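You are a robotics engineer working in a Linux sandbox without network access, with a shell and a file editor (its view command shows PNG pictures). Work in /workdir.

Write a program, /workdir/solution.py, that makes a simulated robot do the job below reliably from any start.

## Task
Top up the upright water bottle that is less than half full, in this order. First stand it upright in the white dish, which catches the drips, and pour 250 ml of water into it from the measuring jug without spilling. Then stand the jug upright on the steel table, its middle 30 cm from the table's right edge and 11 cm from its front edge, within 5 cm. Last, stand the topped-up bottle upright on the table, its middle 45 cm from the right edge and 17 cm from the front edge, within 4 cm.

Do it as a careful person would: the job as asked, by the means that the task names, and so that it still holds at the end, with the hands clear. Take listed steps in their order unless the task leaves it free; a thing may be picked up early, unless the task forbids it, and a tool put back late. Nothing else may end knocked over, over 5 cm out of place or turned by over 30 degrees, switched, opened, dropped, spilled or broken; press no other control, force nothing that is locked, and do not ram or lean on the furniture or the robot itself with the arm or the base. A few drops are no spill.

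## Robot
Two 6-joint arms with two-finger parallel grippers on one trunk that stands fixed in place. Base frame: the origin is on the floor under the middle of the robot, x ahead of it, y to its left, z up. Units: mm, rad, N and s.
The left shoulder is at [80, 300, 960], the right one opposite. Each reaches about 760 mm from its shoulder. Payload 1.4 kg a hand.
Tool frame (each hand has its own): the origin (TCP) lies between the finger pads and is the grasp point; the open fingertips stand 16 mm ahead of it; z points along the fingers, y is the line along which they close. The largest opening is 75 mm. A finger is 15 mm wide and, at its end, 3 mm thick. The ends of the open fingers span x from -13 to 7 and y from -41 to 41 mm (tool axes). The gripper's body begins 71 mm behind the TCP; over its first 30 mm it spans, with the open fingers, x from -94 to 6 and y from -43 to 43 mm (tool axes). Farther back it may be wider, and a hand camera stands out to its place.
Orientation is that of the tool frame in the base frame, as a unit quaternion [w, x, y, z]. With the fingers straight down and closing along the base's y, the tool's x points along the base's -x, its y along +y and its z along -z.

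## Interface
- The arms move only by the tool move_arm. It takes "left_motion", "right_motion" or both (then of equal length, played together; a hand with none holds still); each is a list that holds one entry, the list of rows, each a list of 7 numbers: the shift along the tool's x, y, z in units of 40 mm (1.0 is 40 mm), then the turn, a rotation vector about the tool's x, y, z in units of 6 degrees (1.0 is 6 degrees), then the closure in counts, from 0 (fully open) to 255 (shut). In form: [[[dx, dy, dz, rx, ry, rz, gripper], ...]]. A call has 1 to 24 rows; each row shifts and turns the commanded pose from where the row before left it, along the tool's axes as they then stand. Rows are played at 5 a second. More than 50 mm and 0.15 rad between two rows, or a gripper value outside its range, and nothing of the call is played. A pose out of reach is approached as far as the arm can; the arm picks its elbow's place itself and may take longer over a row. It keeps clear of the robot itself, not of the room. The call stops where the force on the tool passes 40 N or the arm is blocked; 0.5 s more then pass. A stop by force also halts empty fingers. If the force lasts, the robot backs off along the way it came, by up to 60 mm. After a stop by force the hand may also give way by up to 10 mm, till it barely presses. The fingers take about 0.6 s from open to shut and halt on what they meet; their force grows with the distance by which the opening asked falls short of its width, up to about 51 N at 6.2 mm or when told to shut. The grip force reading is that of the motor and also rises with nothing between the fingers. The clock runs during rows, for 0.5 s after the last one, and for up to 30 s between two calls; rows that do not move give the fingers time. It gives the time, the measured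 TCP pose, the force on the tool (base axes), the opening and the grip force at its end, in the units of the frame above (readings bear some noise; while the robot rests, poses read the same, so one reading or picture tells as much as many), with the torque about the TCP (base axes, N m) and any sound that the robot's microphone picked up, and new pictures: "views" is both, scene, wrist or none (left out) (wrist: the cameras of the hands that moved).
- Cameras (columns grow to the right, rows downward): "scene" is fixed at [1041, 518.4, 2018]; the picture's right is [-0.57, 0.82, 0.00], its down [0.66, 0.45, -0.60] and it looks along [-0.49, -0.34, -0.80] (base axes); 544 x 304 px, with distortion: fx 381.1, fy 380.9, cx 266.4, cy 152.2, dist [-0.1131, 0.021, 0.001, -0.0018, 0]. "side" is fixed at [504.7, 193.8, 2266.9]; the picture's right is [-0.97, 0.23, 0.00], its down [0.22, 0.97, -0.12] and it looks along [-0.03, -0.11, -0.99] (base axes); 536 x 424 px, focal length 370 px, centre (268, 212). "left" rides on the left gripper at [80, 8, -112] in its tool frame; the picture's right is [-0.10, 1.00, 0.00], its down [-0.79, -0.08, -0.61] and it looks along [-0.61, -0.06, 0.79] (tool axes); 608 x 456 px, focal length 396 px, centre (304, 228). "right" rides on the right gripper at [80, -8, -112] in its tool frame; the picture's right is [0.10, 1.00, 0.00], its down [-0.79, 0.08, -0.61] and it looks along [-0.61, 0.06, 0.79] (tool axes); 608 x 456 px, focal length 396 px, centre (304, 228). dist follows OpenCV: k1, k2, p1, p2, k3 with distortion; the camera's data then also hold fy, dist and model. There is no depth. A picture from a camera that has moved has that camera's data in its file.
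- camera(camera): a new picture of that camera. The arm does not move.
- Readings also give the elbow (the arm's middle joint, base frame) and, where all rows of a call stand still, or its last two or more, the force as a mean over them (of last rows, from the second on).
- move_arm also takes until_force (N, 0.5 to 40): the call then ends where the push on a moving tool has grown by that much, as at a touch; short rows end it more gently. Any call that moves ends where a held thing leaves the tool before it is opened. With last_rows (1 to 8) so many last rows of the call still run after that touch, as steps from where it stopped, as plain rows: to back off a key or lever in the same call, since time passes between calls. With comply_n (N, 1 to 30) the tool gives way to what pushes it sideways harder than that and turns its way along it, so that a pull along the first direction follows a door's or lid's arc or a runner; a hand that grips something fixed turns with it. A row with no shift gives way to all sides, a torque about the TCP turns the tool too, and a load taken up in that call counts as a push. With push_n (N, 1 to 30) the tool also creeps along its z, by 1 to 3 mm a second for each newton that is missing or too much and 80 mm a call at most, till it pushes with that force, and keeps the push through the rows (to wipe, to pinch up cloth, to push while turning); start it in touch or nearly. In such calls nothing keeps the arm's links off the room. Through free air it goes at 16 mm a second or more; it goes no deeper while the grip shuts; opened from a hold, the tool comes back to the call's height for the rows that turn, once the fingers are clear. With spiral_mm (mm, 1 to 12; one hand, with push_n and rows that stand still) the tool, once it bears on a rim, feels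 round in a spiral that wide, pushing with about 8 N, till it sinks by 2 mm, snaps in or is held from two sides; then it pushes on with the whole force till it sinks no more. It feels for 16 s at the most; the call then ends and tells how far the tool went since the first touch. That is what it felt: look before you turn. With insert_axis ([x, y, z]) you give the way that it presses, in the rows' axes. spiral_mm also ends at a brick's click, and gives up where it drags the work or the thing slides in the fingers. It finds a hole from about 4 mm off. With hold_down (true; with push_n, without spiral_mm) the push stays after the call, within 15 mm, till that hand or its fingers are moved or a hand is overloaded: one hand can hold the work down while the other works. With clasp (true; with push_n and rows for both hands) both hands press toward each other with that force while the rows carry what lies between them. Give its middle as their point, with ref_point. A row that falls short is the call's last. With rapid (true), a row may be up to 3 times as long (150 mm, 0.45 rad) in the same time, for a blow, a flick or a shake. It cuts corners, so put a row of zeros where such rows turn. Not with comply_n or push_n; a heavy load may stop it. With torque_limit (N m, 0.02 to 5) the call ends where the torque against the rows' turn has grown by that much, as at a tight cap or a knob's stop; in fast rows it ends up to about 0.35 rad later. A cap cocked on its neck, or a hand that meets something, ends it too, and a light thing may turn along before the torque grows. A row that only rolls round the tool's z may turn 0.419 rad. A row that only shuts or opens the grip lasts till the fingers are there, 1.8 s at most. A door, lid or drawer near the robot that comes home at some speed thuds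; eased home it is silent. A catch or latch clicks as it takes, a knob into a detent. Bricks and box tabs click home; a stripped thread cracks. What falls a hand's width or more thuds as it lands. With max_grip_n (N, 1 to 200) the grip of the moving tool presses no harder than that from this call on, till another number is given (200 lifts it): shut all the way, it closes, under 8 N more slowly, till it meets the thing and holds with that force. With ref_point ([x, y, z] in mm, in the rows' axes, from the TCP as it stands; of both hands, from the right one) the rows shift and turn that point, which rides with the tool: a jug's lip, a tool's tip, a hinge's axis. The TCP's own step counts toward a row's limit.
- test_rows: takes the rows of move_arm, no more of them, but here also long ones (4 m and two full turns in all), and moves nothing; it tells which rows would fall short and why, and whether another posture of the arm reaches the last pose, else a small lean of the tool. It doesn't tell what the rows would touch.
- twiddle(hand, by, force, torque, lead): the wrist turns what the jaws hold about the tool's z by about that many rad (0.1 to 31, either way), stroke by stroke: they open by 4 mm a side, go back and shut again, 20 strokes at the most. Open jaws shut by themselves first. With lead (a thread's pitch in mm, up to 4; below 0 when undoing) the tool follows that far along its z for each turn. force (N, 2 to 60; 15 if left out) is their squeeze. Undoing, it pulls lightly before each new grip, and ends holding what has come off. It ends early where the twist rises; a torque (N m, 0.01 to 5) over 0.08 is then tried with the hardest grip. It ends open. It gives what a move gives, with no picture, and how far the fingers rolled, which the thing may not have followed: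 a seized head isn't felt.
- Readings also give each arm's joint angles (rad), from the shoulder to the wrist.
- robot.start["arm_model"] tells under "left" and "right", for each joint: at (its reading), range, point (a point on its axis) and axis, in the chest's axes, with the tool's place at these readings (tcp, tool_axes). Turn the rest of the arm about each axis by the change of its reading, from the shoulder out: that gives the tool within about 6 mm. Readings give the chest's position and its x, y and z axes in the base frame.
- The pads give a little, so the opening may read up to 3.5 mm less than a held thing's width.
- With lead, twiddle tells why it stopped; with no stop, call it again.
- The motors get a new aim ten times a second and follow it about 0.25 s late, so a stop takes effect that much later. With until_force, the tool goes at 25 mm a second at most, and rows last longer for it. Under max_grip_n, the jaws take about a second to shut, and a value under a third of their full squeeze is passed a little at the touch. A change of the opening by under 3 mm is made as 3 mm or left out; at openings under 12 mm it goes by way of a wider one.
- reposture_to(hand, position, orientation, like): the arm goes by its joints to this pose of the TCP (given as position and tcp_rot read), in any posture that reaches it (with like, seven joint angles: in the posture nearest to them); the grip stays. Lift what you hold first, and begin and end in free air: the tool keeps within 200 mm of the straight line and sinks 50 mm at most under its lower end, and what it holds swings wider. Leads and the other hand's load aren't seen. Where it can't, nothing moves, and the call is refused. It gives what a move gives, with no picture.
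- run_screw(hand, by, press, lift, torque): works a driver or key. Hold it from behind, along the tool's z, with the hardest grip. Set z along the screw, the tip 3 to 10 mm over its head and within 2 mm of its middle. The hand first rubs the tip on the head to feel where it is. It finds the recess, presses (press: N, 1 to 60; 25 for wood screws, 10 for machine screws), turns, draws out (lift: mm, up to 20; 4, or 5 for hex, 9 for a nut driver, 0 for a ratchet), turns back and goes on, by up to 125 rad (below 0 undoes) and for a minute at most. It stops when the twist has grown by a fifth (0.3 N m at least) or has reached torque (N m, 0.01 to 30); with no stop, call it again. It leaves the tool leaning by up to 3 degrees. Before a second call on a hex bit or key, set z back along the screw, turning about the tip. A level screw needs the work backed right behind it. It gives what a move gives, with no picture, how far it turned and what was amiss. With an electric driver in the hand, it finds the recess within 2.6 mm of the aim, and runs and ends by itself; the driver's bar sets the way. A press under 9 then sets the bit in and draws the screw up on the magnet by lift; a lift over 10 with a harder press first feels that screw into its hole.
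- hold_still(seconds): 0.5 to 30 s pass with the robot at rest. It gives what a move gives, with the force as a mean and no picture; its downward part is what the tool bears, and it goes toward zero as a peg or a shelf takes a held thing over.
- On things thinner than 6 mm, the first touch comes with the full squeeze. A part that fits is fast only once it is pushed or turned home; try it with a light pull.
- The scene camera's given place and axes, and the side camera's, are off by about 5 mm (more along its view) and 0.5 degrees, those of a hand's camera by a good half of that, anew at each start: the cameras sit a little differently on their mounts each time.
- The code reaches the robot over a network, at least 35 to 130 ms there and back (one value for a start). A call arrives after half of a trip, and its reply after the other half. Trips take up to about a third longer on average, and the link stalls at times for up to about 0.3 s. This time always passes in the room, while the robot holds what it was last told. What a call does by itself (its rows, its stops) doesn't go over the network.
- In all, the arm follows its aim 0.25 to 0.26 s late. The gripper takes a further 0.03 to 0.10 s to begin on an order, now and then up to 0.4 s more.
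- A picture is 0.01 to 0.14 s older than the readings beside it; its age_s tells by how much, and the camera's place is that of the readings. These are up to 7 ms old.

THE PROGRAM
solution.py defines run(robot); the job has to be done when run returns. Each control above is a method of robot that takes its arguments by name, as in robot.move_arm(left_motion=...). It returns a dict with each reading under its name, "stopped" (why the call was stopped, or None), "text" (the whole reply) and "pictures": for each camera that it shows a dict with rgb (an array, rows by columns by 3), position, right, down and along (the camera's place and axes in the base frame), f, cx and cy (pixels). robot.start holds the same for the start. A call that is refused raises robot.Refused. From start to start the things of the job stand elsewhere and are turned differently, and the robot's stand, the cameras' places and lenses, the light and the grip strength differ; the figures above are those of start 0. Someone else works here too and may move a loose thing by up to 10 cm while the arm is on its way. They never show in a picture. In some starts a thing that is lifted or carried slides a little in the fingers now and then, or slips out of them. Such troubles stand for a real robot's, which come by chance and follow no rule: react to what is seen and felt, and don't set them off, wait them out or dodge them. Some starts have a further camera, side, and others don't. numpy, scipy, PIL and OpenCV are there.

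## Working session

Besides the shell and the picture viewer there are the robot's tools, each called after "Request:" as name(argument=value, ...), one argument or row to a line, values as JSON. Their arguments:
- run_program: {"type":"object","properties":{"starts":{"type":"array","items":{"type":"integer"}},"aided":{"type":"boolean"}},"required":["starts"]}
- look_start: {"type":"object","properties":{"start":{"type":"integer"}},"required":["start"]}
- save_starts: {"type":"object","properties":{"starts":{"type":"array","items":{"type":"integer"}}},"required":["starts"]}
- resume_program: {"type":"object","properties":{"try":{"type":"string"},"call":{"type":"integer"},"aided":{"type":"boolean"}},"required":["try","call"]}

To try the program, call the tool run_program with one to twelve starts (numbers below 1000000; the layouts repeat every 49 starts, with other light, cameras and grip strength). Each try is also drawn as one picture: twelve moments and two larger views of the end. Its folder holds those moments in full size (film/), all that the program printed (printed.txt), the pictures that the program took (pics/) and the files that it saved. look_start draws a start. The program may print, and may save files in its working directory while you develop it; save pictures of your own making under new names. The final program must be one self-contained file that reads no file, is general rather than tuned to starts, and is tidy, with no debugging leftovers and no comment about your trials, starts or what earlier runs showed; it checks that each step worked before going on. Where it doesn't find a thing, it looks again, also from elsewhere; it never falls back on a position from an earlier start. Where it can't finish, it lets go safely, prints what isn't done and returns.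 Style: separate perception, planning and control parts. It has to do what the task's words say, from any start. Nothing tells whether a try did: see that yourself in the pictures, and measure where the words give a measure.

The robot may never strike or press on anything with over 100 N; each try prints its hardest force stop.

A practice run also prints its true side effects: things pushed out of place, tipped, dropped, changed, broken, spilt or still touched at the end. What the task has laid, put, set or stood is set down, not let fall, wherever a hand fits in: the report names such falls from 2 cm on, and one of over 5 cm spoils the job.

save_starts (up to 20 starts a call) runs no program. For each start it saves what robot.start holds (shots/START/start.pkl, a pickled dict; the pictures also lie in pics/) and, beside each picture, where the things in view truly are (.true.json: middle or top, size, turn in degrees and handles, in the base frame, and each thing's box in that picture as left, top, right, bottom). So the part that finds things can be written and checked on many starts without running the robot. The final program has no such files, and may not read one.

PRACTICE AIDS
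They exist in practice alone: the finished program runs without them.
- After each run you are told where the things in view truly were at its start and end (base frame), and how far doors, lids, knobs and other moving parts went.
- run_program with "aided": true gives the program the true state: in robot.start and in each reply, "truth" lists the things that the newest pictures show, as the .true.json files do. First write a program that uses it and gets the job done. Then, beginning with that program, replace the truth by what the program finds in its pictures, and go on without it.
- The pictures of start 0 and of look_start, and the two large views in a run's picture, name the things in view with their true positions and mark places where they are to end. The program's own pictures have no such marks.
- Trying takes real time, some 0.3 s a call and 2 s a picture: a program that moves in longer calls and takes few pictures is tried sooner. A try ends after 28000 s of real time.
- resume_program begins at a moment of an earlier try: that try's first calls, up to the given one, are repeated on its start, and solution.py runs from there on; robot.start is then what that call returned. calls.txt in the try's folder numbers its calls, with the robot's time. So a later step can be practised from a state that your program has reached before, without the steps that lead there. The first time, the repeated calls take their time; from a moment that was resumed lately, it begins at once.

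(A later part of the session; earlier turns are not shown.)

```bash
cd /workdir && cat src/55_lookout.py && cat src/30_edges.py
```

```text
WORK_LOW, WORK_HIGH = np.array([10.0, 70.0, 0.0]), np.array([310.0, 850.0, 0.0])  # from the table's corner


def rating(fit):
    return fit.score * min(fit.share / 0.7, 1) ** 0.5 if fit else -1


def corner_rating(fit):
    """The faintest of the corner's lines counts as much as all of them together."""
    return np.sqrt(max(rating(fit), 0) * max(fit.kind_scores[CORNER.KINDS].min(), 0)) if fit else 0


class Gauge:
    """Reads the water level in the bottle, whose surface shows lighter than what lies above and below it.
    Each picture comes with the bottle's pose in the camera."""
    LEVELS = np.arange(12.0, 196.0)
    ARC = rad(np.r_[-70:71:5, 120:241:12])  # round the surface, from where it shows uppermost
    CLEAR_STEP = 0.12

    def __init__(self):
        self.first_votes = np.zeros(len(self.LEVELS))
        self.first = self.level = None
        self.reference = None

    def _edges(self, frame):
        """For each level, points on the edge of the surface."""
        eye = origin(inverse(frame))
        angles = bearing(eye) + np.pi * (eye[2] > self.LEVELS)[:, None] + self.ARC
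        radii = BOTTLE.radius_at(self.LEVELS) - BOTTLE.WALL
        return apply(frame, heading(angles) * radii[:, None, None] + self.LEVELS[:, None, None] * UP)

    def _steps(self, picture, edges):
        """How much lighter it is just inside each level's surface than just outside."""
        lightness = picture.sample(picture.pixels(edges))[..., :2].mean(-1)
        kernel = np.r_[np.ones(4), 0, -np.ones(4)][:, None] / 4
        return cv2.filter2D(lightness, -1, kernel, borderType=cv2.BORDER_REPLICATE) * np.sign(np.cos(self.ARC))

    def note(self, picture, frame, blockers):
        """Counts one more picture toward the level before pouring, when the bottle is less than half full."""
        if self.first is None:
            edges = self._edges(frame)
            seen = cv2.erode(np.uint8(picture.sees(edges, blockers)), np.ones((9, 1)))
            self.first_votes += np.median((self._steps(picture, edges) * seen)[:, np.abs(self.ARC) < 0.9], 1)
            low = BOTTLE.volume(self.LEVELS) < BOTTLE.volumes[-1] / 2
            self.level = self.LEVELS[np.argmax(self.first_votes * low)]

    def start(self, picture, frame):
        """Takes the picture that later ones from the same place are compared with."""
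        self.first = self.level if self.first is None else self.first
        self.reference = self._steps(picture, self._edges(frame))

    def votes(self, picture, frame, levels):
        """How well these levels agree with the picture, up to 1. An edge that was there before counts less."""
        steps = self._steps(picture, self._edges(frame))
        plain, new = (np.clip(each / self.CLEAR_STEP, -1, 1).mean(1) for each in (steps, steps - self.reference))
        return np.interp(levels, self.LEVELS, 0.4 * plain + 0.6 * new, right=0)

    @property
    def poured(self):
        return 0.0 if self.first is None else BOTTLE.volume(self.level) - BOTTLE.volume(self.first)


class Transfer:
    """Follows the water from the jug to the bottle. What stands above the lip drains off at a known rate,
    so each guess at what the jug held gives a course of the level. The pictures choose among the guesses."""
    GUESSES = np.arange(950.0, 0.0, -2.0)
    CHANGE_COSTS = 0.025 * np.abs(GUESSES - GUESSES[:, None])  # in votes, of going over to another guess
    DRAIN_TIME, FAINT_VOTE = 3.6, 0.1

    def __init__(self, gauge, clock):
        self.gauge, self.clock, self.volume = gauge, clock, BOTTLE.volume(gauge.level)
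        self.amounts, self.scores = np.zeros((2, len(self.GUESSES)))
        self.held = self.moved = self.flow = 0.0  # by the best guess
        self.faint_looks = 0  # in a row

    def follow(self, picture, frame, tilt, clock):
        heads = np.maximum(self.GUESSES - self.amounts - JUG.capacity(tilt), 0)
        lasting = np.exp((self.clock - clock) / self.DRAIN_TIME)
        self.amounts, self.clock = self.amounts + heads * (1 - lasting), clock
        levels = BOTTLE.level(self.volume + self.amounts)
        votes = self.gauge.votes(picture, frame, levels)
        votes = np.where(self.amounts > 0, votes, np.maximum(votes, self.FAINT_VOTE))
        self.scores = (self.scores - self.CHANGE_COSTS).max(1) + votes
        best = np.argmax(self.scores)
        self.held, self.moved, self.gauge.level = self.GUESSES[best], self.amounts[best], levels[best]
        self.flow = heads[best] * lasting / self.DRAIN_TIME
        self.faint_looks = self.faint_looks + 1 if votes[best] < self.FAINT_VOTE else 0


class Lookout:
    """Brings the world up to date with pictures from the hand cameras."""
    FAIR = {"table": 0.35, "dish": 0.28, "bottle": 0.17, "jug": 0.17}  # scores of a fit that is believed
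    NEW = {"table": 0.26, "dish": 0.36, "bottle": 0.28, "jug": 0.23}  # ratings of one in a new place
    SURE = {"table": 0.39, "dish": 0.45, "bottle": 0.34, "jug": 0.3}  # and of one that needs no search for a better
    NUDGE = 130.0  # how far from its place a thing is sought again
    STARTLING = 4.5  # standard deviations

    def __init__(self, robot, world):
        self.robot, self.world, self.gauge = robot, world, Gauge()
        self.yaw_votes = np.zeros(len(YAWS))

    def picture(self, limb, scale=1.0):
        return Picture(limb.hand, self.robot.camera(camera=limb.hand)["pictures"][limb.hand], limb.opening, scale)

    def find_table(self, limb):
        """Seeks the table's front right corner. A faint one is not sure till another look agrees."""
        world, table, picture = self.world, self.world.table, self.picture(limb)
        frame, spread = world.forecast(limb, table)
        spread[:2, :2] += 20 ** 2 * np.eye(2)
        fit = max((fit_shape(picture, CORNER, frame @ pose(offset), spread, self._blockers(limb, table), tries=3)
                   for offset in lattice(range(-80, 81, 40), range(-80, 81, 40))), key=corner_rating)
        if corner_rating(fit) < self.NEW["table"]:
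            return
        again = self._refit(limb, picture, table, CORNER, fit) if table.found else None
        agrees = rating(again) > rating(fit) - 0.08 and again.surprise < self.STARTLING
        if not agrees:
            world.place_table(origin(limb.camera() @ fit.frame), 80)
        world.absorb(limb, table, fit)
        table.sure = agrees or corner_rating(fit) > self.SURE["table"]

    def look(self, limb, things):
        """Takes a picture and tells which of the things it shows. Known ones go first, for they tell
        where the camera is."""
        picture = self.picture(limb)
        known, new = ([thing for thing in things if thing.found == found] for found in (True, False))
        seen = [thing for thing in known if self.locate(limb, picture, thing)]
        self.track(limb, picture, self.world.table)
        return seen + [thing for thing in new if self.locate(limb, picture, thing)]

    def glance(self, limb, thing):
        """A look at what lies right before the limb's own fingers."""
        return self.track(limb, self.picture(limb, 0.5), thing)

    def track(self, limb, picture, thing, tries=3, least=0.0):
        """Refines a thing's pose where it is expected. Gives the fit's score, or 0 if it wasn't seen there."""
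        fit = self._fit_in_place(limb, picture, thing, thing.shape, tries)
        if not fit or fit.score < max(self.FAIR[thing.name], least) or fit.surprise > self.STARTLING:
            return 0.0
        self.world.absorb(limb, thing, fit)
        return fit.score

    def locate(self, limb, picture, thing):
        """Like track, but also finds a thing that is new, has been moved or has slid in the fingers."""
        world = self.world
        if thing.sure and picture.sees(apply(inverse(limb.camera()) @ thing.pose, thing.shape.skin)).mean() < 0.35:
            return False
        shape = BARE_JUG if thing is world.jug and not thing.holder else thing.shape
        fit = self._fit_in_place(limb, picture, thing, shape, 3) if thing.found else None
        fit = None if fit and fit.share < 0.3 else fit
        anew = bool(fit) and fit.surprise > self.STARTLING
        if anew or rating(fit) < self.SURE[thing.name]:
            other = self._fit_slid(limb, picture, thing) if thing.holder else self._search(limb, picture, thing, shape)
            if rating(other) > max(rating(fit) + 0.03, self.NEW[thing.name]):
                fit = self._refit(limb, picture, thing, shape, other) if thing.found else None
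                anew = rating(fit) < rating(other) - 0.04 or fit.surprise > self.STARTLING
                fit = other if anew else fit
        if rating(fit) < (self.NEW if anew else self.FAIR)[thing.name]:
            return False
        if anew and thing.sure and not thing.holder and apart(origin(limb.camera() @ fit.frame), thing.spot) < 15:
            return True
        if anew:
            self._restart(limb, thing, fit)
        if shape is BARE_JUG:
            self._find_handle(limb, picture, fit)
            fit = self._refit(limb, picture, thing, thing.shape, fit, level=True) or fit
        world.absorb(limb, thing, fit)
        thing.sighted(origin(limb.camera()), anew)
        if thing is world.bottle and thing.sure:
            self.gauge.note(picture, inverse(limb.camera()) @ thing.pose, self._blockers(limb, thing))
        return True

    def _blockers(self, limb, thing):
        world, back = self.world, inverse(limb.camera())
        opaque = [other for other in (world.dish, world.bottle) if other.found and other is not thing]
        return [(world.other(limb).balls(), back)] + [(other.shape, back @ other.pose) for other in opaque]

    def _fit_in_place(self, limb, picture, thing, shape, tries):
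        """With no tries, the contours are only drawn to the nearest edges."""
        frame, spread = self.world.forecast(limb, thing)
        blockers = self._blockers(limb, thing)
        if not tries:
            return refine_fit(picture, shape, frame, spread, np.zeros(6), blockers)
        return fit_shape(picture, shape, frame, spread, blockers, tries)

    def _refit(self, limb, picture, thing, shape, fit, level=False):
        """A fit once more, under the present estimate. A round thing's turn is taken from that."""
        frame, spread = self.world.forecast(limb, thing)
        turn = standing((0, 0, 0), yaw_of(inverse(fit.frame) @ frame) if level or shape.ROUND else 0.0)
        return refine_fit(picture, shape, frame, spread, step_between(frame, fit.frame @ turn),
                          self._blockers(limb, thing))

    def _fit_slid(self, limb, picture, thing):
        frame, spread = self.world.forecast(limb, thing)
        return fit_shape(picture, thing.shape, frame, spread + thing.slide(3), self._blockers(limb, thing), tries=5)

    def _search(self, limb, picture, thing, shape):
        world, blockers = self.world, self._blockers(limb, thing)
        low, high = world.table.spot + WORK_LOW, world.table.spot + WORK_HIGH
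        if thing.found and thing.first_eye is None:
            low, high = np.maximum(low, thing.spot - self.NUDGE), np.minimum(high, thing.spot + self.NUDGE)
        turn = np.degrees(np.sqrt(np.linalg.eigvalsh(world.forecast(limb, world.table)[1][3:, 3:]).max()))
        fits = []
        for frame in scan(picture, shape, inverse(limb.camera()) @ pose(UP * TABLE_HEIGHT), low, high, blockers, 4):
            spread = variances(3, (turn, turn, 0.1))
            spread[:3, :3] += np.outer(*[origin(inverse(frame)) * 0.02] * 2)
            fit = fit_shape(picture, shape, frame, spread, blockers, tries=2)
            if fit and fit.share > 0.55 and tinted_share(picture, shape, fit.frame, blockers) > 0.8:
                fits.append(fit)
        return max(fits, key=rating, default=None)

    def _restart(self, limb, thing, fit):
        """Lets go of the earlier estimate of a thing's pose."""
        if thing.holder:
            self.world.loosen(thing, thing.slide(3))
            return
        frame = limb.camera() @ fit.frame
        if thing is self.world.jug:
            thing.shape, self.yaw_votes = BARE_JUG, 0 * self.yaw_votes
        self.world.stand(thing, origin(frame), yaw_of(frame), 40)

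    def _find_handle(self, limb, picture, fit):
        """Notes how the standing jug is turned, once the pictures of it agree on that."""
        jug = self.world.jug
        if jug.shape is JUG and not jug.sure:
            self.yaw_votes = 0.25 * (np.abs(wrap(YAWS - yaw_of(jug.pose))) < rad(15))
        unturned = fit.frame @ standing((0, 0, 0), -yaw_of(limb.camera() @ fit.frame))
        self.yaw_votes = 0.7 * self.yaw_votes + yaw_votes(picture, unturned, self._blockers(limb, jug))
        yaw = YAWS[np.argmax(self.yaw_votes)]
        lead = self.yaw_votes.max() - self.yaw_votes[np.abs(wrap(YAWS - yaw)) > rad(24)].max()
        if lead > 0.3 and (jug.shape is BARE_JUG or abs(wrap(yaw - yaw_of(jug.pose))) > rad(10)):
            jug.shape = JUG
            self.world.turn(jug, yaw, 5)


# ======================================================================================
# Perception: pictures, and the fit of a shape's contours to their edges
# ======================================================================================

# The own gripper in the left hand's picture, wide open and shut (the right one is mirrored).
FINGERS_OPEN = np.array([
    [(197, 188), (158, 238), (36, 350), (25, 378), (100, 456), (207, 456), (208, 205)],
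    [(403, 170), (447, 218), (557, 303), (603, 380), (560, 456), (432, 456), (397, 200)]])
FINGERS_SHUT = np.array([
    [(299, 178), (275, 228), (197, 335), (186, 362), (170, 456), (315, 456), (305, 195)],
    [(305, 178), (335, 226), (418, 318), (440, 372), (520, 456), (315, 456), (300, 195)]])
RACK = np.array([(110, 424), (305, 418), (305, 366), (590, 348), (560, 456), (110, 456)])
RACK_SHUT = np.array([(90, 412), (175, 378), (450, 356), (525, 395), (525, 456), (90, 456)])


class Picture:
    """One camera picture with its lens, the pixels not hidden by the hand, and its edges."""

    def __init__(self, name, data, opening=75.0, scale=1.0):
        self.name = name
        self.frame = pose(data["position"], nearest_rotation(np.c_[data["right"], data["down"], data["along"]]))
        self.focal = np.array([data["f"], data.get("fy", data["f"])]) * scale
        self.centre = np.array([data["cx"], data["cy"]]) * scale - 0.5
        self.distortion = data.get("dist")
        self.rgb = cv2.resize(np.asarray(data["rgb"], np.uint8), None, fx=scale, fy=scale, interpolation=cv2.INTER_AREA)
        self.log = np.log(cv2.GaussianBlur(self.rgb.astype(np.float32), (0, 0), 0.8) + 20)
        self.clear = self._clear_pixels(opening)
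        self._maps = {}

    def _clear_pixels(self, opening):
        hidden = np.zeros((456, 608), np.uint8)
        share = np.clip(opening / 75, 0, 1)
        for part in [*(FINGERS_OPEN * share + FINGERS_SHUT * (1 - share)), RACK * share + RACK_SHUT * (1 - share)]:
            cv2.fillPoly(hidden, [np.int32(part)], 1)
        hidden = cv2.flip(hidden, 1) if self.name == "right" else hidden
        hidden = cv2.dilate(hidden, cv2.getStructuringElement(cv2.MORPH_ELLIPSE, (27, 27)))
        hidden = cv2.resize(hidden, self.rgb.shape[1::-1], interpolation=cv2.INTER_NEAREST)
        hidden[:3], hidden[-3:], hidden[:, :3], hidden[:, -3:] = 1, 1, 1, 1
        return hidden == 0

    def pixels(self, points):
        """Where points, given in the camera's frame, show."""
        xy = points[..., :2] / np.maximum(points[..., 2:], 1.0)
        if self.distortion is not None:
            k1, k2, p1, p2, k3 = self.distortion
            x, y = xy[..., 0], xy[..., 1]
            r2 = np.minimum(x * x + y * y, 1.5)
            scale = 1 + r2 * (k1 + r2 * (k2 + r2 * k3))
            xy = np.stack([x * scale + 2 * p1 * x * y + p2 * (r2 + 2 * x * x),
                           y * scale + 2 * p2 * x * y + p1 * (r2 + 2 * y * y)], -1)
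        return xy * self.focal + self.centre

    def lookup(self, image, pixels):
        """The nearest pixel's value; the border's for what lies outside."""
        rows, columns = self.clear.shape
        return image[..., np.clip(np.rint(pixels[..., 1]), 0, rows - 1).astype(int),
                     np.clip(np.rint(pixels[..., 0]), 0, columns - 1).astype(int)]

    def sees(self, points, blockers=()):
        """Which points show. blockers are (solid, pose in the camera's frame) pairs."""
        seen = (points[..., 2] > 30) & self.lookup(self.clear, self.pixels(points))
        for solid, frame in blockers:
            back = inverse(frame)
            seen &= ~solid.covers(origin(back), apply(back, points.reshape(-1, 3)), margin=3).reshape(seen.shape)
        return seen

    def depth_in_view(self, points):
        """How many pixels the points show inside the clear part of the picture (below 0 outside)."""
        if "depth" not in self._maps:
            inner, outer = (cv2.distanceTransform(np.uint8(mask), cv2.DIST_L2, 3) for mask in (self.clear, ~self.clear))
            self._maps["depth"] = inner - outer
        pixels = self.pixels(points)
        beyond = norm(pixels - np.clip(pixels, 0, self.clear.shape[::-1]))
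        return np.maximum(self.lookup(self._maps["depth"], pixels) - beyond, -1000) - 1000 * (points[..., 2] < 30)

    def sample(self, pixels):
        """Log colours at sub-pixel places (an array of rows by columns by 2)."""
        pixels = np.ascontiguousarray(np.clip(pixels, -9999, 9999), np.float32)
        return cv2.remap(self.log, pixels, None, cv2.INTER_LINEAR, borderMode=cv2.BORDER_REPLICATE)

    def strength(self, kinds, pixels, normals, offsets):
        """Evidence (0 to 1) for each contour point at each offset along its outward normal."""
        along = normals[:, ::-1] * (1, -1)
        line = pixels[:, None] + offsets[:, None] * normals[:, None]

        def band(across):
            places = line + across * normals[:, None]
            return [self.sample(places + side * along[:, None]) for side in (-2, 0, 2)]

        def mean(across):
            return sum(band(across)) / 3

        before, middle, after = band(0)
        middle = (before + middle + after) / 3
        return edge_evidence(kinds[:, None], mean(-1) - mean(1), (after - before) / 2,
                             middle - mean(-2.5), middle - mean(2.5))

    def coarse_map(self, kind, sector):
        """Evidence near each pixel for a contour whose normal lies in one of 16 sectors."""
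        sector %= 16 if kind in (BRIGHT, BLUE) else 8
        if (kind, sector) not in self._maps:
            normal = heading(sector * np.pi / 8)[:2]
            along = normal[::-1] * (1, -1)

            def moved(image, by):
                return cv2.warpAffine(image, np.c_[np.eye(2), -by], image.shape[1::-1],
                                      borderMode=cv2.BORDER_REPLICATE)

            before, after = moved(self.log, -2 * along), moved(self.log, 2 * along)
            mean = (before + self.log + after) / 3
            sides = [mean - moved(mean, side * normal) for side in (-2.5, 2.5)] if kind >= RIDGE else [0, 0]
            evidence = edge_evidence(kind, moved(mean, -normal) - moved(mean, normal),
                                     (after - before) / 2, *sides)
            evidence = cv2.GaussianBlur(cv2.dilate(evidence, np.ones((3, 3))), (0, 0), 1.2)
            evidence -= 0.7 * cv2.blur(evidence, (21, 21))
            self._maps[kind, sector] = np.where(self.clear, evidence, 0.04).astype(np.float16)
        return self._maps[kind, sector]


def edge_evidence(kinds, fall, drift, over_inside, over_outside):
    """Rates colour changes across (fall) and along (drift) a contour, by the contour's kind."""
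    def size(change):
        return np.sqrt(np.einsum("...c,...c->...", change, change) / 3)

    def light(change):
        return (change[..., 0] + change[..., 1] + change[..., 2]) / 3

    rules = {
        EDGE: lambda: size(fall) / 0.05,
        BRIGHT: lambda: light(fall) / 0.10,
        BLUE: lambda: np.maximum(fall[..., 2] - fall[..., 0], 0) / 0.14 + size(fall) / 0.16,
        RIDGE: lambda: np.minimum(light(over_inside), light(over_outside)) / 0.035,
        GLINT: lambda: (np.abs(light(over_inside + over_outside)) - np.abs(light(over_inside - over_outside))
                        + 2 * size(drift)) / 0.2,
    }
    value = sum((kinds == kind) * rules[kind]() for kind in np.unique(kinds).tolist())
    value = np.maximum(value - size(drift) / 0.12, 0).astype(np.float32)
    return value / (1 + value)


class Outline:
    """The visible contour points of a shape in a picture, and how they move with its pose."""

    def __init__(self, picture, shape, frame, blockers=()):
        """frame is the shape's pose in the camera's frame."""
        points, normals, kinds = shape.contours(origin(inverse(frame)))
        seen = apply(frame, points)
        keep = picture.sees(seen, blockers)
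        self.share = keep.mean() if len(keep) else 0.0
        points, self.kinds, seen = points[keep], kinds[keep], seen[keep]
        self.pixels = picture.pixels(seen)
        self.normals = unit((normals[keep] @ frame[:3, :3].T)[:, :2])
        axes = np.broadcast_to(np.eye(3), (len(seen), 3, 3))
        motion = np.concatenate([axes, np.cross(axes, points[:, None])], 1) @ frame[:3, :3].T
        steps = np.array([0.1, 0.1, 0.1, 1e-3, 1e-3, 1e-3])[:, None]
        self.flow = (picture.pixels(seen[:, None] + motion * steps) - self.pixels[:, None]) / steps

    def coarse_scores(self, picture, steps):
        """How well the contours meet edges after each of these small steps of the pose."""
        pixels = self.pixels + np.einsum("hk,nkc->hnc", steps, self.flow)
        sectors = np.rint(np.arctan2(self.normals[:, 1], self.normals[:, 0]) * 8 / np.pi).astype(int) % 16
        total = np.zeros(len(steps))
        for kind, sector in set(zip(self.kinds.tolist(), sectors.tolist())):
            group = (self.kinds == kind) & (sectors == sector)
            total += picture.lookup(picture.coarse_map(kind, sector), pixels[:, group]).sum(1, dtype=float)
        return total / max(len(self.pixels), 1)

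    def matches(self, picture, reach):
        """For each point: the offset (pixels) to the best edge within reach, and its evidence."""
        offsets = np.arange(-reach - 0.5, reach + 0.6, 0.5)
        evidence = picture.strength(self.kinds, self.pixels, self.normals, offsets)
        inner = evidence[:, 1:-1]
        peaks = inner * (inner >= evidence[:, :-2]) * (inner >= evidence[:, 2:])
        best = 1 + np.argmax(peaks * np.exp(-0.5 * (offsets[1:-1] / reach) ** 2), 1)
        low, top, high = (evidence[np.arange(len(best)), best + k] for k in (-1, 0, 1))
        fine = np.clip(0.25 * (high - low) / np.maximum(2 * top - low - high, 1e-6), -0.25, 0.25)
        return offsets[best] + fine, peaks[np.arange(len(best)), best - 1]


Fit = namedtuple("Fit", "frame information pull score kind_scores share surprise")
Fit.__doc__ = """A shape's fitted pose in the camera's frame. information and pull are the normal
equations of the edges alone, for a step from that pose; kind_scores rate each kind of contour apart;
share tells how much of the contours is in view, and surprise how many standard deviations the pose
lies off the expected one."""


def refine_fit(picture, shape, expected, spread, step, blockers=(), reaches=(4, 3, 2, 1.5, 1.5)):
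    """Draws a shape's contours onto the nearest edges, beginning a step off the expected pose."""
    prior = np.linalg.inv(spread)
    for reach in reaches:
        outline = Outline(picture, shape, nudged(expected, step), blockers)
        if len(outline.pixels) < 12:
            return None
        offsets, evidence = outline.matches(picture, reach)
        rows = np.einsum("nkc,nc->nk", outline.flow, outline.normals)
        change = np.zeros(6)
        for _ in range(4):
            closeness = 1 / (1 + ((offsets - rows @ change) / (0.5 * reach)) ** 2) ** 2
            weights = evidence ** 2 * closeness * min(1.0, 100 / len(rows)) / 0.8 ** 2
            information = rows.T @ (rows * weights[:, None])
            pull = rows.T @ (weights * (offsets + rows @ step))
            change = np.linalg.solve(information + prior, pull) - step
        step = step + change
    beside = picture.strength(outline.kinds, outline.pixels, outline.normals, shape.BESIDE)
    scores = evidence * np.sqrt(closeness) - 0.7 * beside.mean(1)
    groups = outline.kinds == np.arange(GLINT + 1)[:, None]
    return Fit(nudged(expected, step), information, pull - information @ step, scores.mean(),
               groups @ scores / np.maximum(groups.sum(1), 15), outline.share, np.sqrt(step @ prior @ step))


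def fit_shape(picture, shape, expected, spread, blockers=(), tries=4):
    """The best fit of a shape near its expected pose (with covariance spread), or None."""
    outline = Outline(picture, shape, expected, blockers)
    if len(outline.pixels) < 12:
        return None
    root = np.linalg.cholesky(spread)
    gain = np.einsum("nkc,kj->jnc", outline.flow, root).reshape(6, -1) / np.sqrt(len(outline.pixels))
    axes, sizes, _ = np.linalg.svd(gain, full_matrices=False)
    root = root @ axes

    def rate(draws):
        return outline.coarse_scores(picture, draws @ root.T) - 0.004 * (draws ** 2).sum(-1)

    draws = np.r_[np.zeros((1, 6)), RANDOM.normal(size=(int(np.clip(np.prod(1 + sizes[:3]) * 3, 100, 5000)), 6))]
    draws[:, :3] *= 1.3
    scores, seeds = rate(draws), []
    for _ in range(tries):
        best = draws[np.argmax(scores)]
        scores[norm((draws - best) * sizes) < 6] = -9
        for width in (3.0, 2.0, 1.5, 1.0):
            near = best + np.r_[np.zeros((1, 6)), RANDOM.normal(size=(80, 6)) * np.minimum(width / (sizes + 1e-9), 0.7)]
            best = near[np.argmax(rate(near))]
        if all(norm((best - seed) * sizes) > 1.5 for seed in seeds):
            seeds.append(best)
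        if scores.max() == -9:
            break
    fits = [refine_fit(picture, shape, expected, spread, root @ seed, blockers) for seed in seeds]
    return max(filter(None, fits), key=lambda fit: fit.score - 0.004 * fit.surprise ** 2, default=None)


def scan(picture, shape, plane, low, high, blockers, count):
    """The likeliest poses (in the camera's frame) of a shape that stands on a part of a plane."""
    tile, found = 60, []
    offsets = lattice(np.arange(-30, 30, 4), np.arange(-30, 30, 4), (-8, 0, 8))
    for middle in lattice(*(np.arange(low[k] + tile / 2, high[k] + tile / 2, tile) for k in (0, 1))):
        if picture.sees(apply(plane, middle + shape.skin)).mean() < 0.4:
            continue
        outline = Outline(picture, shape, plane @ pose(middle), blockers)
        scores = outline.coarse_scores(picture, np.c_[offsets, 0 * offsets]) * np.sqrt(outline.share)
        found.append((scores.max(), middle + offsets[np.argmax(scores)]))
    spots = []
    for _, spot in sorted(found, key=lambda entry: -entry[0]):
        if all(apart(spot, other) > 20 for other in spots):
            spots.append(spot)
    return [plane @ pose(spot) for spot in spots[:count]]


def tinted_share(picture, shape, frame, blockers):
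    """How much of a shape's middle shows in the right colour."""
    points = apply(frame, shape.axis)
    colours = picture.sample(picture.pixels(points)[None])[0]
    blueness = colours[:, 2] - colours[:, 0]
    wrong = (blueness < shape.BLUENESS[0]) | (blueness > shape.BLUENESS[1])
    return 1 - np.mean(wrong & picture.sees(points, blockers))


YAWS = rad(np.arange(0, 360, 3))


def yaw_votes(picture, frame, blockers):
    """For the jug turned by each of YAWS about the frame's z: the evidence that its handle shows as a
    pale band, and that its rim bulges to the spout."""
    frames = frame @ standing((0, 0, 0), YAWS)
    eyes = origin(inverse(frames))[:, None]
    points, _, reach = JUG.bar_sides(eyes)
    middles = picture.pixels(apply(frames, points))
    halves = picture.pixels(apply(frames, points + reach)) - middles
    inside = sum(picture.sample(middles + side * (halves - unit(halves))) for side in (-1, 0, 1)) / 3
    outside = np.maximum(*(picture.sample(middles + side * (halves + 2.5 * unit(halves))) for side in (-1, 1)))
    seen = picture.sees(apply(frames, points), [*blockers, (JUG, frame)])
    votes = (np.clip((inside - outside)[..., 0] / 0.1, -1, 1) * seen).mean(1)
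    for shape, weight in ((JUG, 0.7), (BARE_JUG, -0.7)):
        points, directions = shape.front_rim
        normals = unit((np.cross(points - eyes, directions) @ frames[:, :3, :3].swapaxes(1, 2))[..., :2]).reshape(-1, 2)
        points = apply(frames, points).reshape(-1, 3)
        ridges = picture.strength(np.full(len(points), RIDGE), picture.pixels(points), normals, np.arange(-1.0, 2))
        votes += weight * (ridges.max(1) * picture.sees(points, blockers)).reshape(len(YAWS), -1).mean(1)
    return votes
```

```bash
cd /workdir && cat t87.py && cat rec.py && cat devlog.py && grep -n "LIP_PLACES" -A12 src/60_plan.py | head -80
```

```text
from rec import *
# error of the jug's centre relative to the bottle during the pour, in the spout frame (est - true), by tilt
for d in sorted(glob.glob('runs/02[1-9]_start*')):
    if not os.path.exists(d+'/rec.pkl'): continue
    R=record(d);rows=[];pre=[]
    for n,E in R['est'].items():
        if not any(w in E['where'] for w in ('_stream','_approach','_close_in','<_look')) : continue
        tr=truth(R,n)
        if 'measuring jug' not in tr or 'part-filled water bottle' not in tr: continue
        J,B=E['poses']['jug'],E['poses']['bottle'];tj=tr['measuring jug'];tb=tr['part-filled water bottle']
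        e=(apply(J,(-14.7,0,72.4))-tj['centre'])-(apply(B,(0,0,117))-tb['centre'])
        az=bearing(J[:3,2]) if tilt_of(J)>.2 else yaw_of(J);Z=standing((0,0,0),-az)[:3,:3]
        s=origin(E['cam'])-apply(B,BOTTLE.MOUTH)
        rows.append([np.degrees(tilt_of(J)),*(Z@e),np.degrees(tilt_of(J))-tj.get('tilt',0),np.degrees(wrap(yaw_of(J)-rad(tj['yaw']+180))),np.degrees(wrap(bearing(s)-az)),norm(s),s[2],'_check' in E['where']])
    rows=np.array(rows)
    if len(rows)<10: continue
    out=[]
    for lo,hi in ((26,36),(43,50),(52,70)):
        m=(rows[:,0]>lo)&(rows[:,0]<hi)&(rows[:,-1]==0);out.append(rows[m,1:6].mean(0).round(1) if m.any() else None)
    m=(rows[:,-1]==1)&(rows[:,0]>20)
    print(d[5:],'views',rows[m][:,6].round(),'d %.0f h %.0f'%tuple(rows[-1,7:9]),'pre',rows[m][-1,1:4].round(1),*out)
from dev import *
def record(d):
    f=open(f'{d}/rec.pkl','rb');R=dict(start=pickle.load(f),calls={},est={},dir=d)
    while True:
        try:e=pickle.load(f)
        except EOFError:break
        if e[0]=='call':R['calls'][e[1]]=e[2:]
        if e[0]=='est':R['est'][e[1]]=dict(e[3],hand=e[2],where=e[3]['where'].replace('_track<_close_in','_approach').replace('_track<_look','_look'))
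    fs=[f for f in sorted(glob.glob(f'{d}/pics/*.png'),key=lambda f:int(os.path.basename(f).split('_')[0])) if not os.path.basename(f).startswith('000')]
    R['files']=dict(zip([n for n,c in R['calls'].items() if c[0]=='camera'],fs))
    return R
def opening(R,n,h):
    for k in range(n,0,-1):
        r=R['calls'][k][2]
        if h+'_gripper_width' in r:return r[h+'_gripper_width']
    return 75
def pic(R,n,scale=1.):
    h=R['calls'][n][1]['camera'];d=dict(R['calls'][n][2]['pictures'][h]);d['rgb']=cv2.imread(R['files'][n])[:,:,::-1].copy()
    return Picture(h,d,opening(R,n,h),scale)
def truth(R,n):
    return {t['name']:t for t in R['calls'][n][2].get('truth') or []}
def overlay(R,n,s=1,crop=None,marks=True,r=3):
    P=pic(R,n);E=R['est'][n];C=inverse(E['cam']);uvs=[]
    for name,sh in (('bottle',BOTTLE),('dish',DISH),('jug',BARE_JUG if E['bare'] else JUG)):
        if name in E['poses'] and marks:
            F=C@E['poses'][name];p=apply(F,sh.contours(origin(inverse(F)))[0]);uvs.append(P.pixels(p[p[:,2]>30])[::2])
        else:uvs.append([])
    if 'bottle' in E['poses'] and E['level'] and marks:uvs.append(P.pixels(Gauge()._edges(C@E['poses']['bottle'])[int(E['level']-12)][[0,1,2,26,27,28]]))
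    return draw(P,uvs,s,crop,f"{R['dir'][-7:]} {n} {E['hand'][0]} {E['where'].split('<')[1] if '<' in E['where'] else ''} lv{E['level']}",r)
if __name__=='__main__':
    a=sys.argv[1:];d=glob.glob(f'runs/{a[0]}')[0];R=record(d);ns=[]
    for x in a[2:]:
        if '-' in x:
            lo,hi,*st=map(int,x.split('-'));ns+=[n for n in R['est'] if lo<=n<=hi][::st[0] if st else 1]
        elif x.isdigit():ns.append(int(x))
    cols=int(a[1]);mont([overlay(R,n,marks='raw' not in a) for n in ns],cols,'v/a.png',min(1,1824/608/cols))

# ---- dev logging
import pickle as _pk,time as _tm,traceback as _tb,sys as _sys
np.set_printoptions(precision=1,suppress=True,linewidth=200)
def _true(ths):
    T={}
    for t in ths or []:
        n=t['name']
        if n=='measuring jug':T['jug']=(np.array(t['centre'])+14.7*heading(rad(t['yaw']+180)),t['yaw']+180,t.get('tilt'))
        if n=='part-filled water bottle':T['bottle']=(np.array(t['centre']),0,t.get('tilt'))
        if n=='dish':T['dish']=(np.array(t.get('top',t.get('centre'))),t.get('yaw',0),t.get('tilt'))
    return T
class Recorder:
    def __init__(s,robot):
        s.robot,s.start,s.Refused,s.n,s.t0=robot,robot.start,robot.Refused,0,_tm.time();s.f=open('rec.pkl','wb');s.log=open('log.txt','w');s.job=None;s.truth={};s.pending=None
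        _pk.dump(robot.start,s.f)
    def say(s,*a):
        print(f'{s.n:3d} {s.job.world.clock if s.job else 0:6.1f} {_tm.time()-s.t0:5.0f}s',*a,file=s.log,flush=True)
    def flush(s):
        if s.pending is None or not s.job:return
        w=s.job.world;hand,n,where=s.pending;s.pending=None;g=s.job.gauge
        _pk.dump(('est',n,hand,dict(cam=w.limbs[hand].camera(),poses={t.name:t.pose for t in [w.table,*w.loose] if t.found},bare=w.jug.shape is BARE_JUG,level=g.level,where=where,clock=w.clock)),s.f);s.f.flush()
        out=[]
        for t in w.loose:
            if t.found:
                c=apply(t.pose,(0,0,{'jug':72,'bottle':117,'dish':4}[t.name]));e=''
                if t.name in s.truth:
                    p,y,tl=s.truth[t.name];e=f' err{(c-p).round()}'+(f' dyaw{np.degrees(wrap(yaw_of(t.pose)-rad(y))):.0f}' if t.name=='jug' else '')+(f' tilt{np.degrees(tilt_of(t.pose)):.0f}/{tl}' if t.holder else '')
                out.append(f"{t.name}{'' if t.sure else '?'}{'*' if t.holder else ''}{t.spot.round()}{e}")
        s.say('  pic',hand[0],where,' '.join(out),f'lv{g.level or 0:.0f}')
    def __getattr__(s,name):
        def call(**kw):
            s.flush();s.n+=1
            try:r=getattr(s.robot,name)(**kw)
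            except s.Refused as e:
                s.n-=1;_pk.dump(('refused',s.n,name,kw,str(e)),s.f);s.say('REFUSED',name,e);raise
            lean={k:({h:{a:b for a,b in d.items() if a!='rgb'} for h,d in v.items()} if k=='pictures' and v else v) for k,v in r.items()}
            _pk.dump(('call',s.n,name,kw,lean),s.f);s.f.flush()
            if name=='camera':
                s.truth=_true(r.get('truth'));s.pending=(kw['camera'],s.n,'<'.join(f.name for f in _tb.extract_stack()[-3:-7:-1]))
            elif s.job:
                h=kw.get('hand') or ('left' if 'left_motion' in kw else 'right');rows=len(kw[h+'_motion'][0]) if h+'_motion' in kw else 'rep'
                l=s.job.world.limbs[h];a=s.job.hands.arms[l];q=np.array(r[h+'_joint angles'])[Chain.JOINTS]
                miss=origin(l.chain.forward(q)[0])-origin(l.chain.forward(a.goal)[0])
                snd=[x for x in r.get('text','').split('\n') if 'sound' in x.lower() or 'hear' in x.lower()]
                s.say(' ',h[0],rows,'<'.join(f.name for f in _tb.extract_stack()[-4:-8:-1]),f"miss{miss.round()} dq{np.degrees(q-a.goal)} w{r[h+'_gripper_width']} g{r[h+'_finger_force']} F{np.round(r[h+'_force'])} W{l.weight:.1f} lead{l.lead:.0f}",r['stopped'] or '',*snd)
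            return r
        return call
def _trace(R,cls,names):
    for n in names.split():
        def g(self,*a,_f=getattr(cls,n),_n=n,**k):
            R.flush();R.say(_n.upper())
            try:return _f(self,*a,**k)
            except Exception as e:
                R.flush();R.say('RAISED',repr(e),'<'.join(f.name for f in _tb.extract_tb(e.__traceback__)[::-1]));raise
        g.__name__=n;setattr(cls,n,g)
def run(robot):
    Job.MOST_TRIES=3
    R=Recorder(robot);R.job=job=Job(R)
    d=_true(robot.start.get('truth')).get('dish')
    for k,code in VARIANTS.items():
        if d and np.abs(d[0][:2]-k).max()<3:exec(code);print('VARIANT',code);R.say('VARIANT',code)
    _trace(R,Job,'find_table find_things stand_bottle_in_dish stand_bottle_on_table move_dish turn_jug take_jug pour stand_jug free_hands');_trace(R,Pour,'_stream _pause')
    def nxt(_f=job.next_step):return _f() if job.world.clock<430 else print('dev clock limit')
    job.next_step=nxt
    def absorb(limb,thing,fit,_f=job.world.absorb):
        R.say(f'     fit {thing.name} {fit.score:.2f} sh{fit.share:.2f} su{fit.surprise:.1f}');_f(limb,thing,fit)
    job.world.absorb=absorb
    def look(self,_f=Pour._look):
        m=_f(self);R.say(f'   POUR tilt {np.degrees(self.tilt):.1f}/{np.degrees(tilt_of(self.jug.pose)):.1f} dry {self.transfer.faint_looks} water {self.transfer.held:.0f} poured {self.gauge.poured:.0f} flow {self.transfer.flow:.1f} lip',standing((0,0,0),-self.azimuth)[:3,:3]@(apply(self.jug.pose,JUG.LIP)-apply(self.bottle.pose,BOTTLE.MOUTH)));return m
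    Pour._look=look
    try:
        job.run()
        if EXTRA:
            R.say('EXTRA');w=job.world;l=w.limbs['right']
            job.hands.view(l,[apply(w.jug.pose,JUG.skin)],lambda e:((e[:,2]-1090)/60)**2);job.lookout.look(l,[w.jug])
            l=w.limbs['left'];job.hands.view(l,[apply(w.dish.pose,DISH.skin)],lambda e:(norm(e-w.dish.spot-(-40,0,210))/100)**2);job.lookout.look(l,[w.dish])
    except Exception:_tb.print_exc(limit=-4,file=_sys.stdout)
    finally:R.flush();R.say('END');print(f'clock {job.world.clock:.0f} real {_tm.time()-R.t0:.0f}')
EXTRA=True

VARIANTS={}
178:    LIP_PLACES = (7, 13), (1.0, -4.0)  # by the flow, past the mouth's middle; a trickle curls back, a stream shoots on
179-    SPOUT_GAPS = rad([30, 45, 60]), (15.0, 10.0, 7.5)  # by the tilt, to the bottle; the arm strays most at first
180-
181-    def __init__(self, world):
182-        self.world = world
183-        self.pourer = world.limbs["right"]
184-        frame = self._pinch(self.BAR, np.pi + self.BAR_TURN, rad(2.2), 1, rad(14)) @ pose((0, 0, 7))
185-        self.handle_grip = Grip(frame, frame, frame @ pose((0, 0, -80)), 42, 200, (6, 17))
186-
187-    def room(self, limb, *without):
188-        return Room(self.world, limb, without, postures=NOWHERE)
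189-
190-    def _held_strain(self, room, thing, frames, grips, weight):
--
327:        turn, ahead = rotation((0, tilt, 0)), np.interp(flow, *cls.LIP_PLACES)
328-        wall = (resampled(JUG.FRONT, 2)[0] - JUG.LIP) @ turn.T + (ahead, 0, 0)
329-        radii, heights = BOTTLE.samples.T
330-        squares = np.interp(tilt, *cls.SPOUT_GAPS) ** 2 - np.maximum(np.abs(wall[:, :1]) - radii, 0) ** 2
331-        rise = (heights - BOTTLE.MOUTH[2] - wall[:, 2:] + np.sqrt(np.abs(squares)))[squares > 0].max()
332-        lip = mouth + (ahead - back) * heading(azimuth) + (rise + 0.6 * back) * UP
333-        return standing(lip, azimuth) @ pose(axes=turn) @ pose(-JUG.LIP)
334-
335-    def pouring_azimuth(self, spot):
336-        """The direction in which the spout best points at a bottle on this spot, and the strain of that."""
337-        turns = rad(np.arange(45, 101, 11))
338-        azimuths, room = bearing(spot - self.pourer.shoulder) + turns, self.room(self.pourer, *self.world.loose)
339-        strains = np.max([
```

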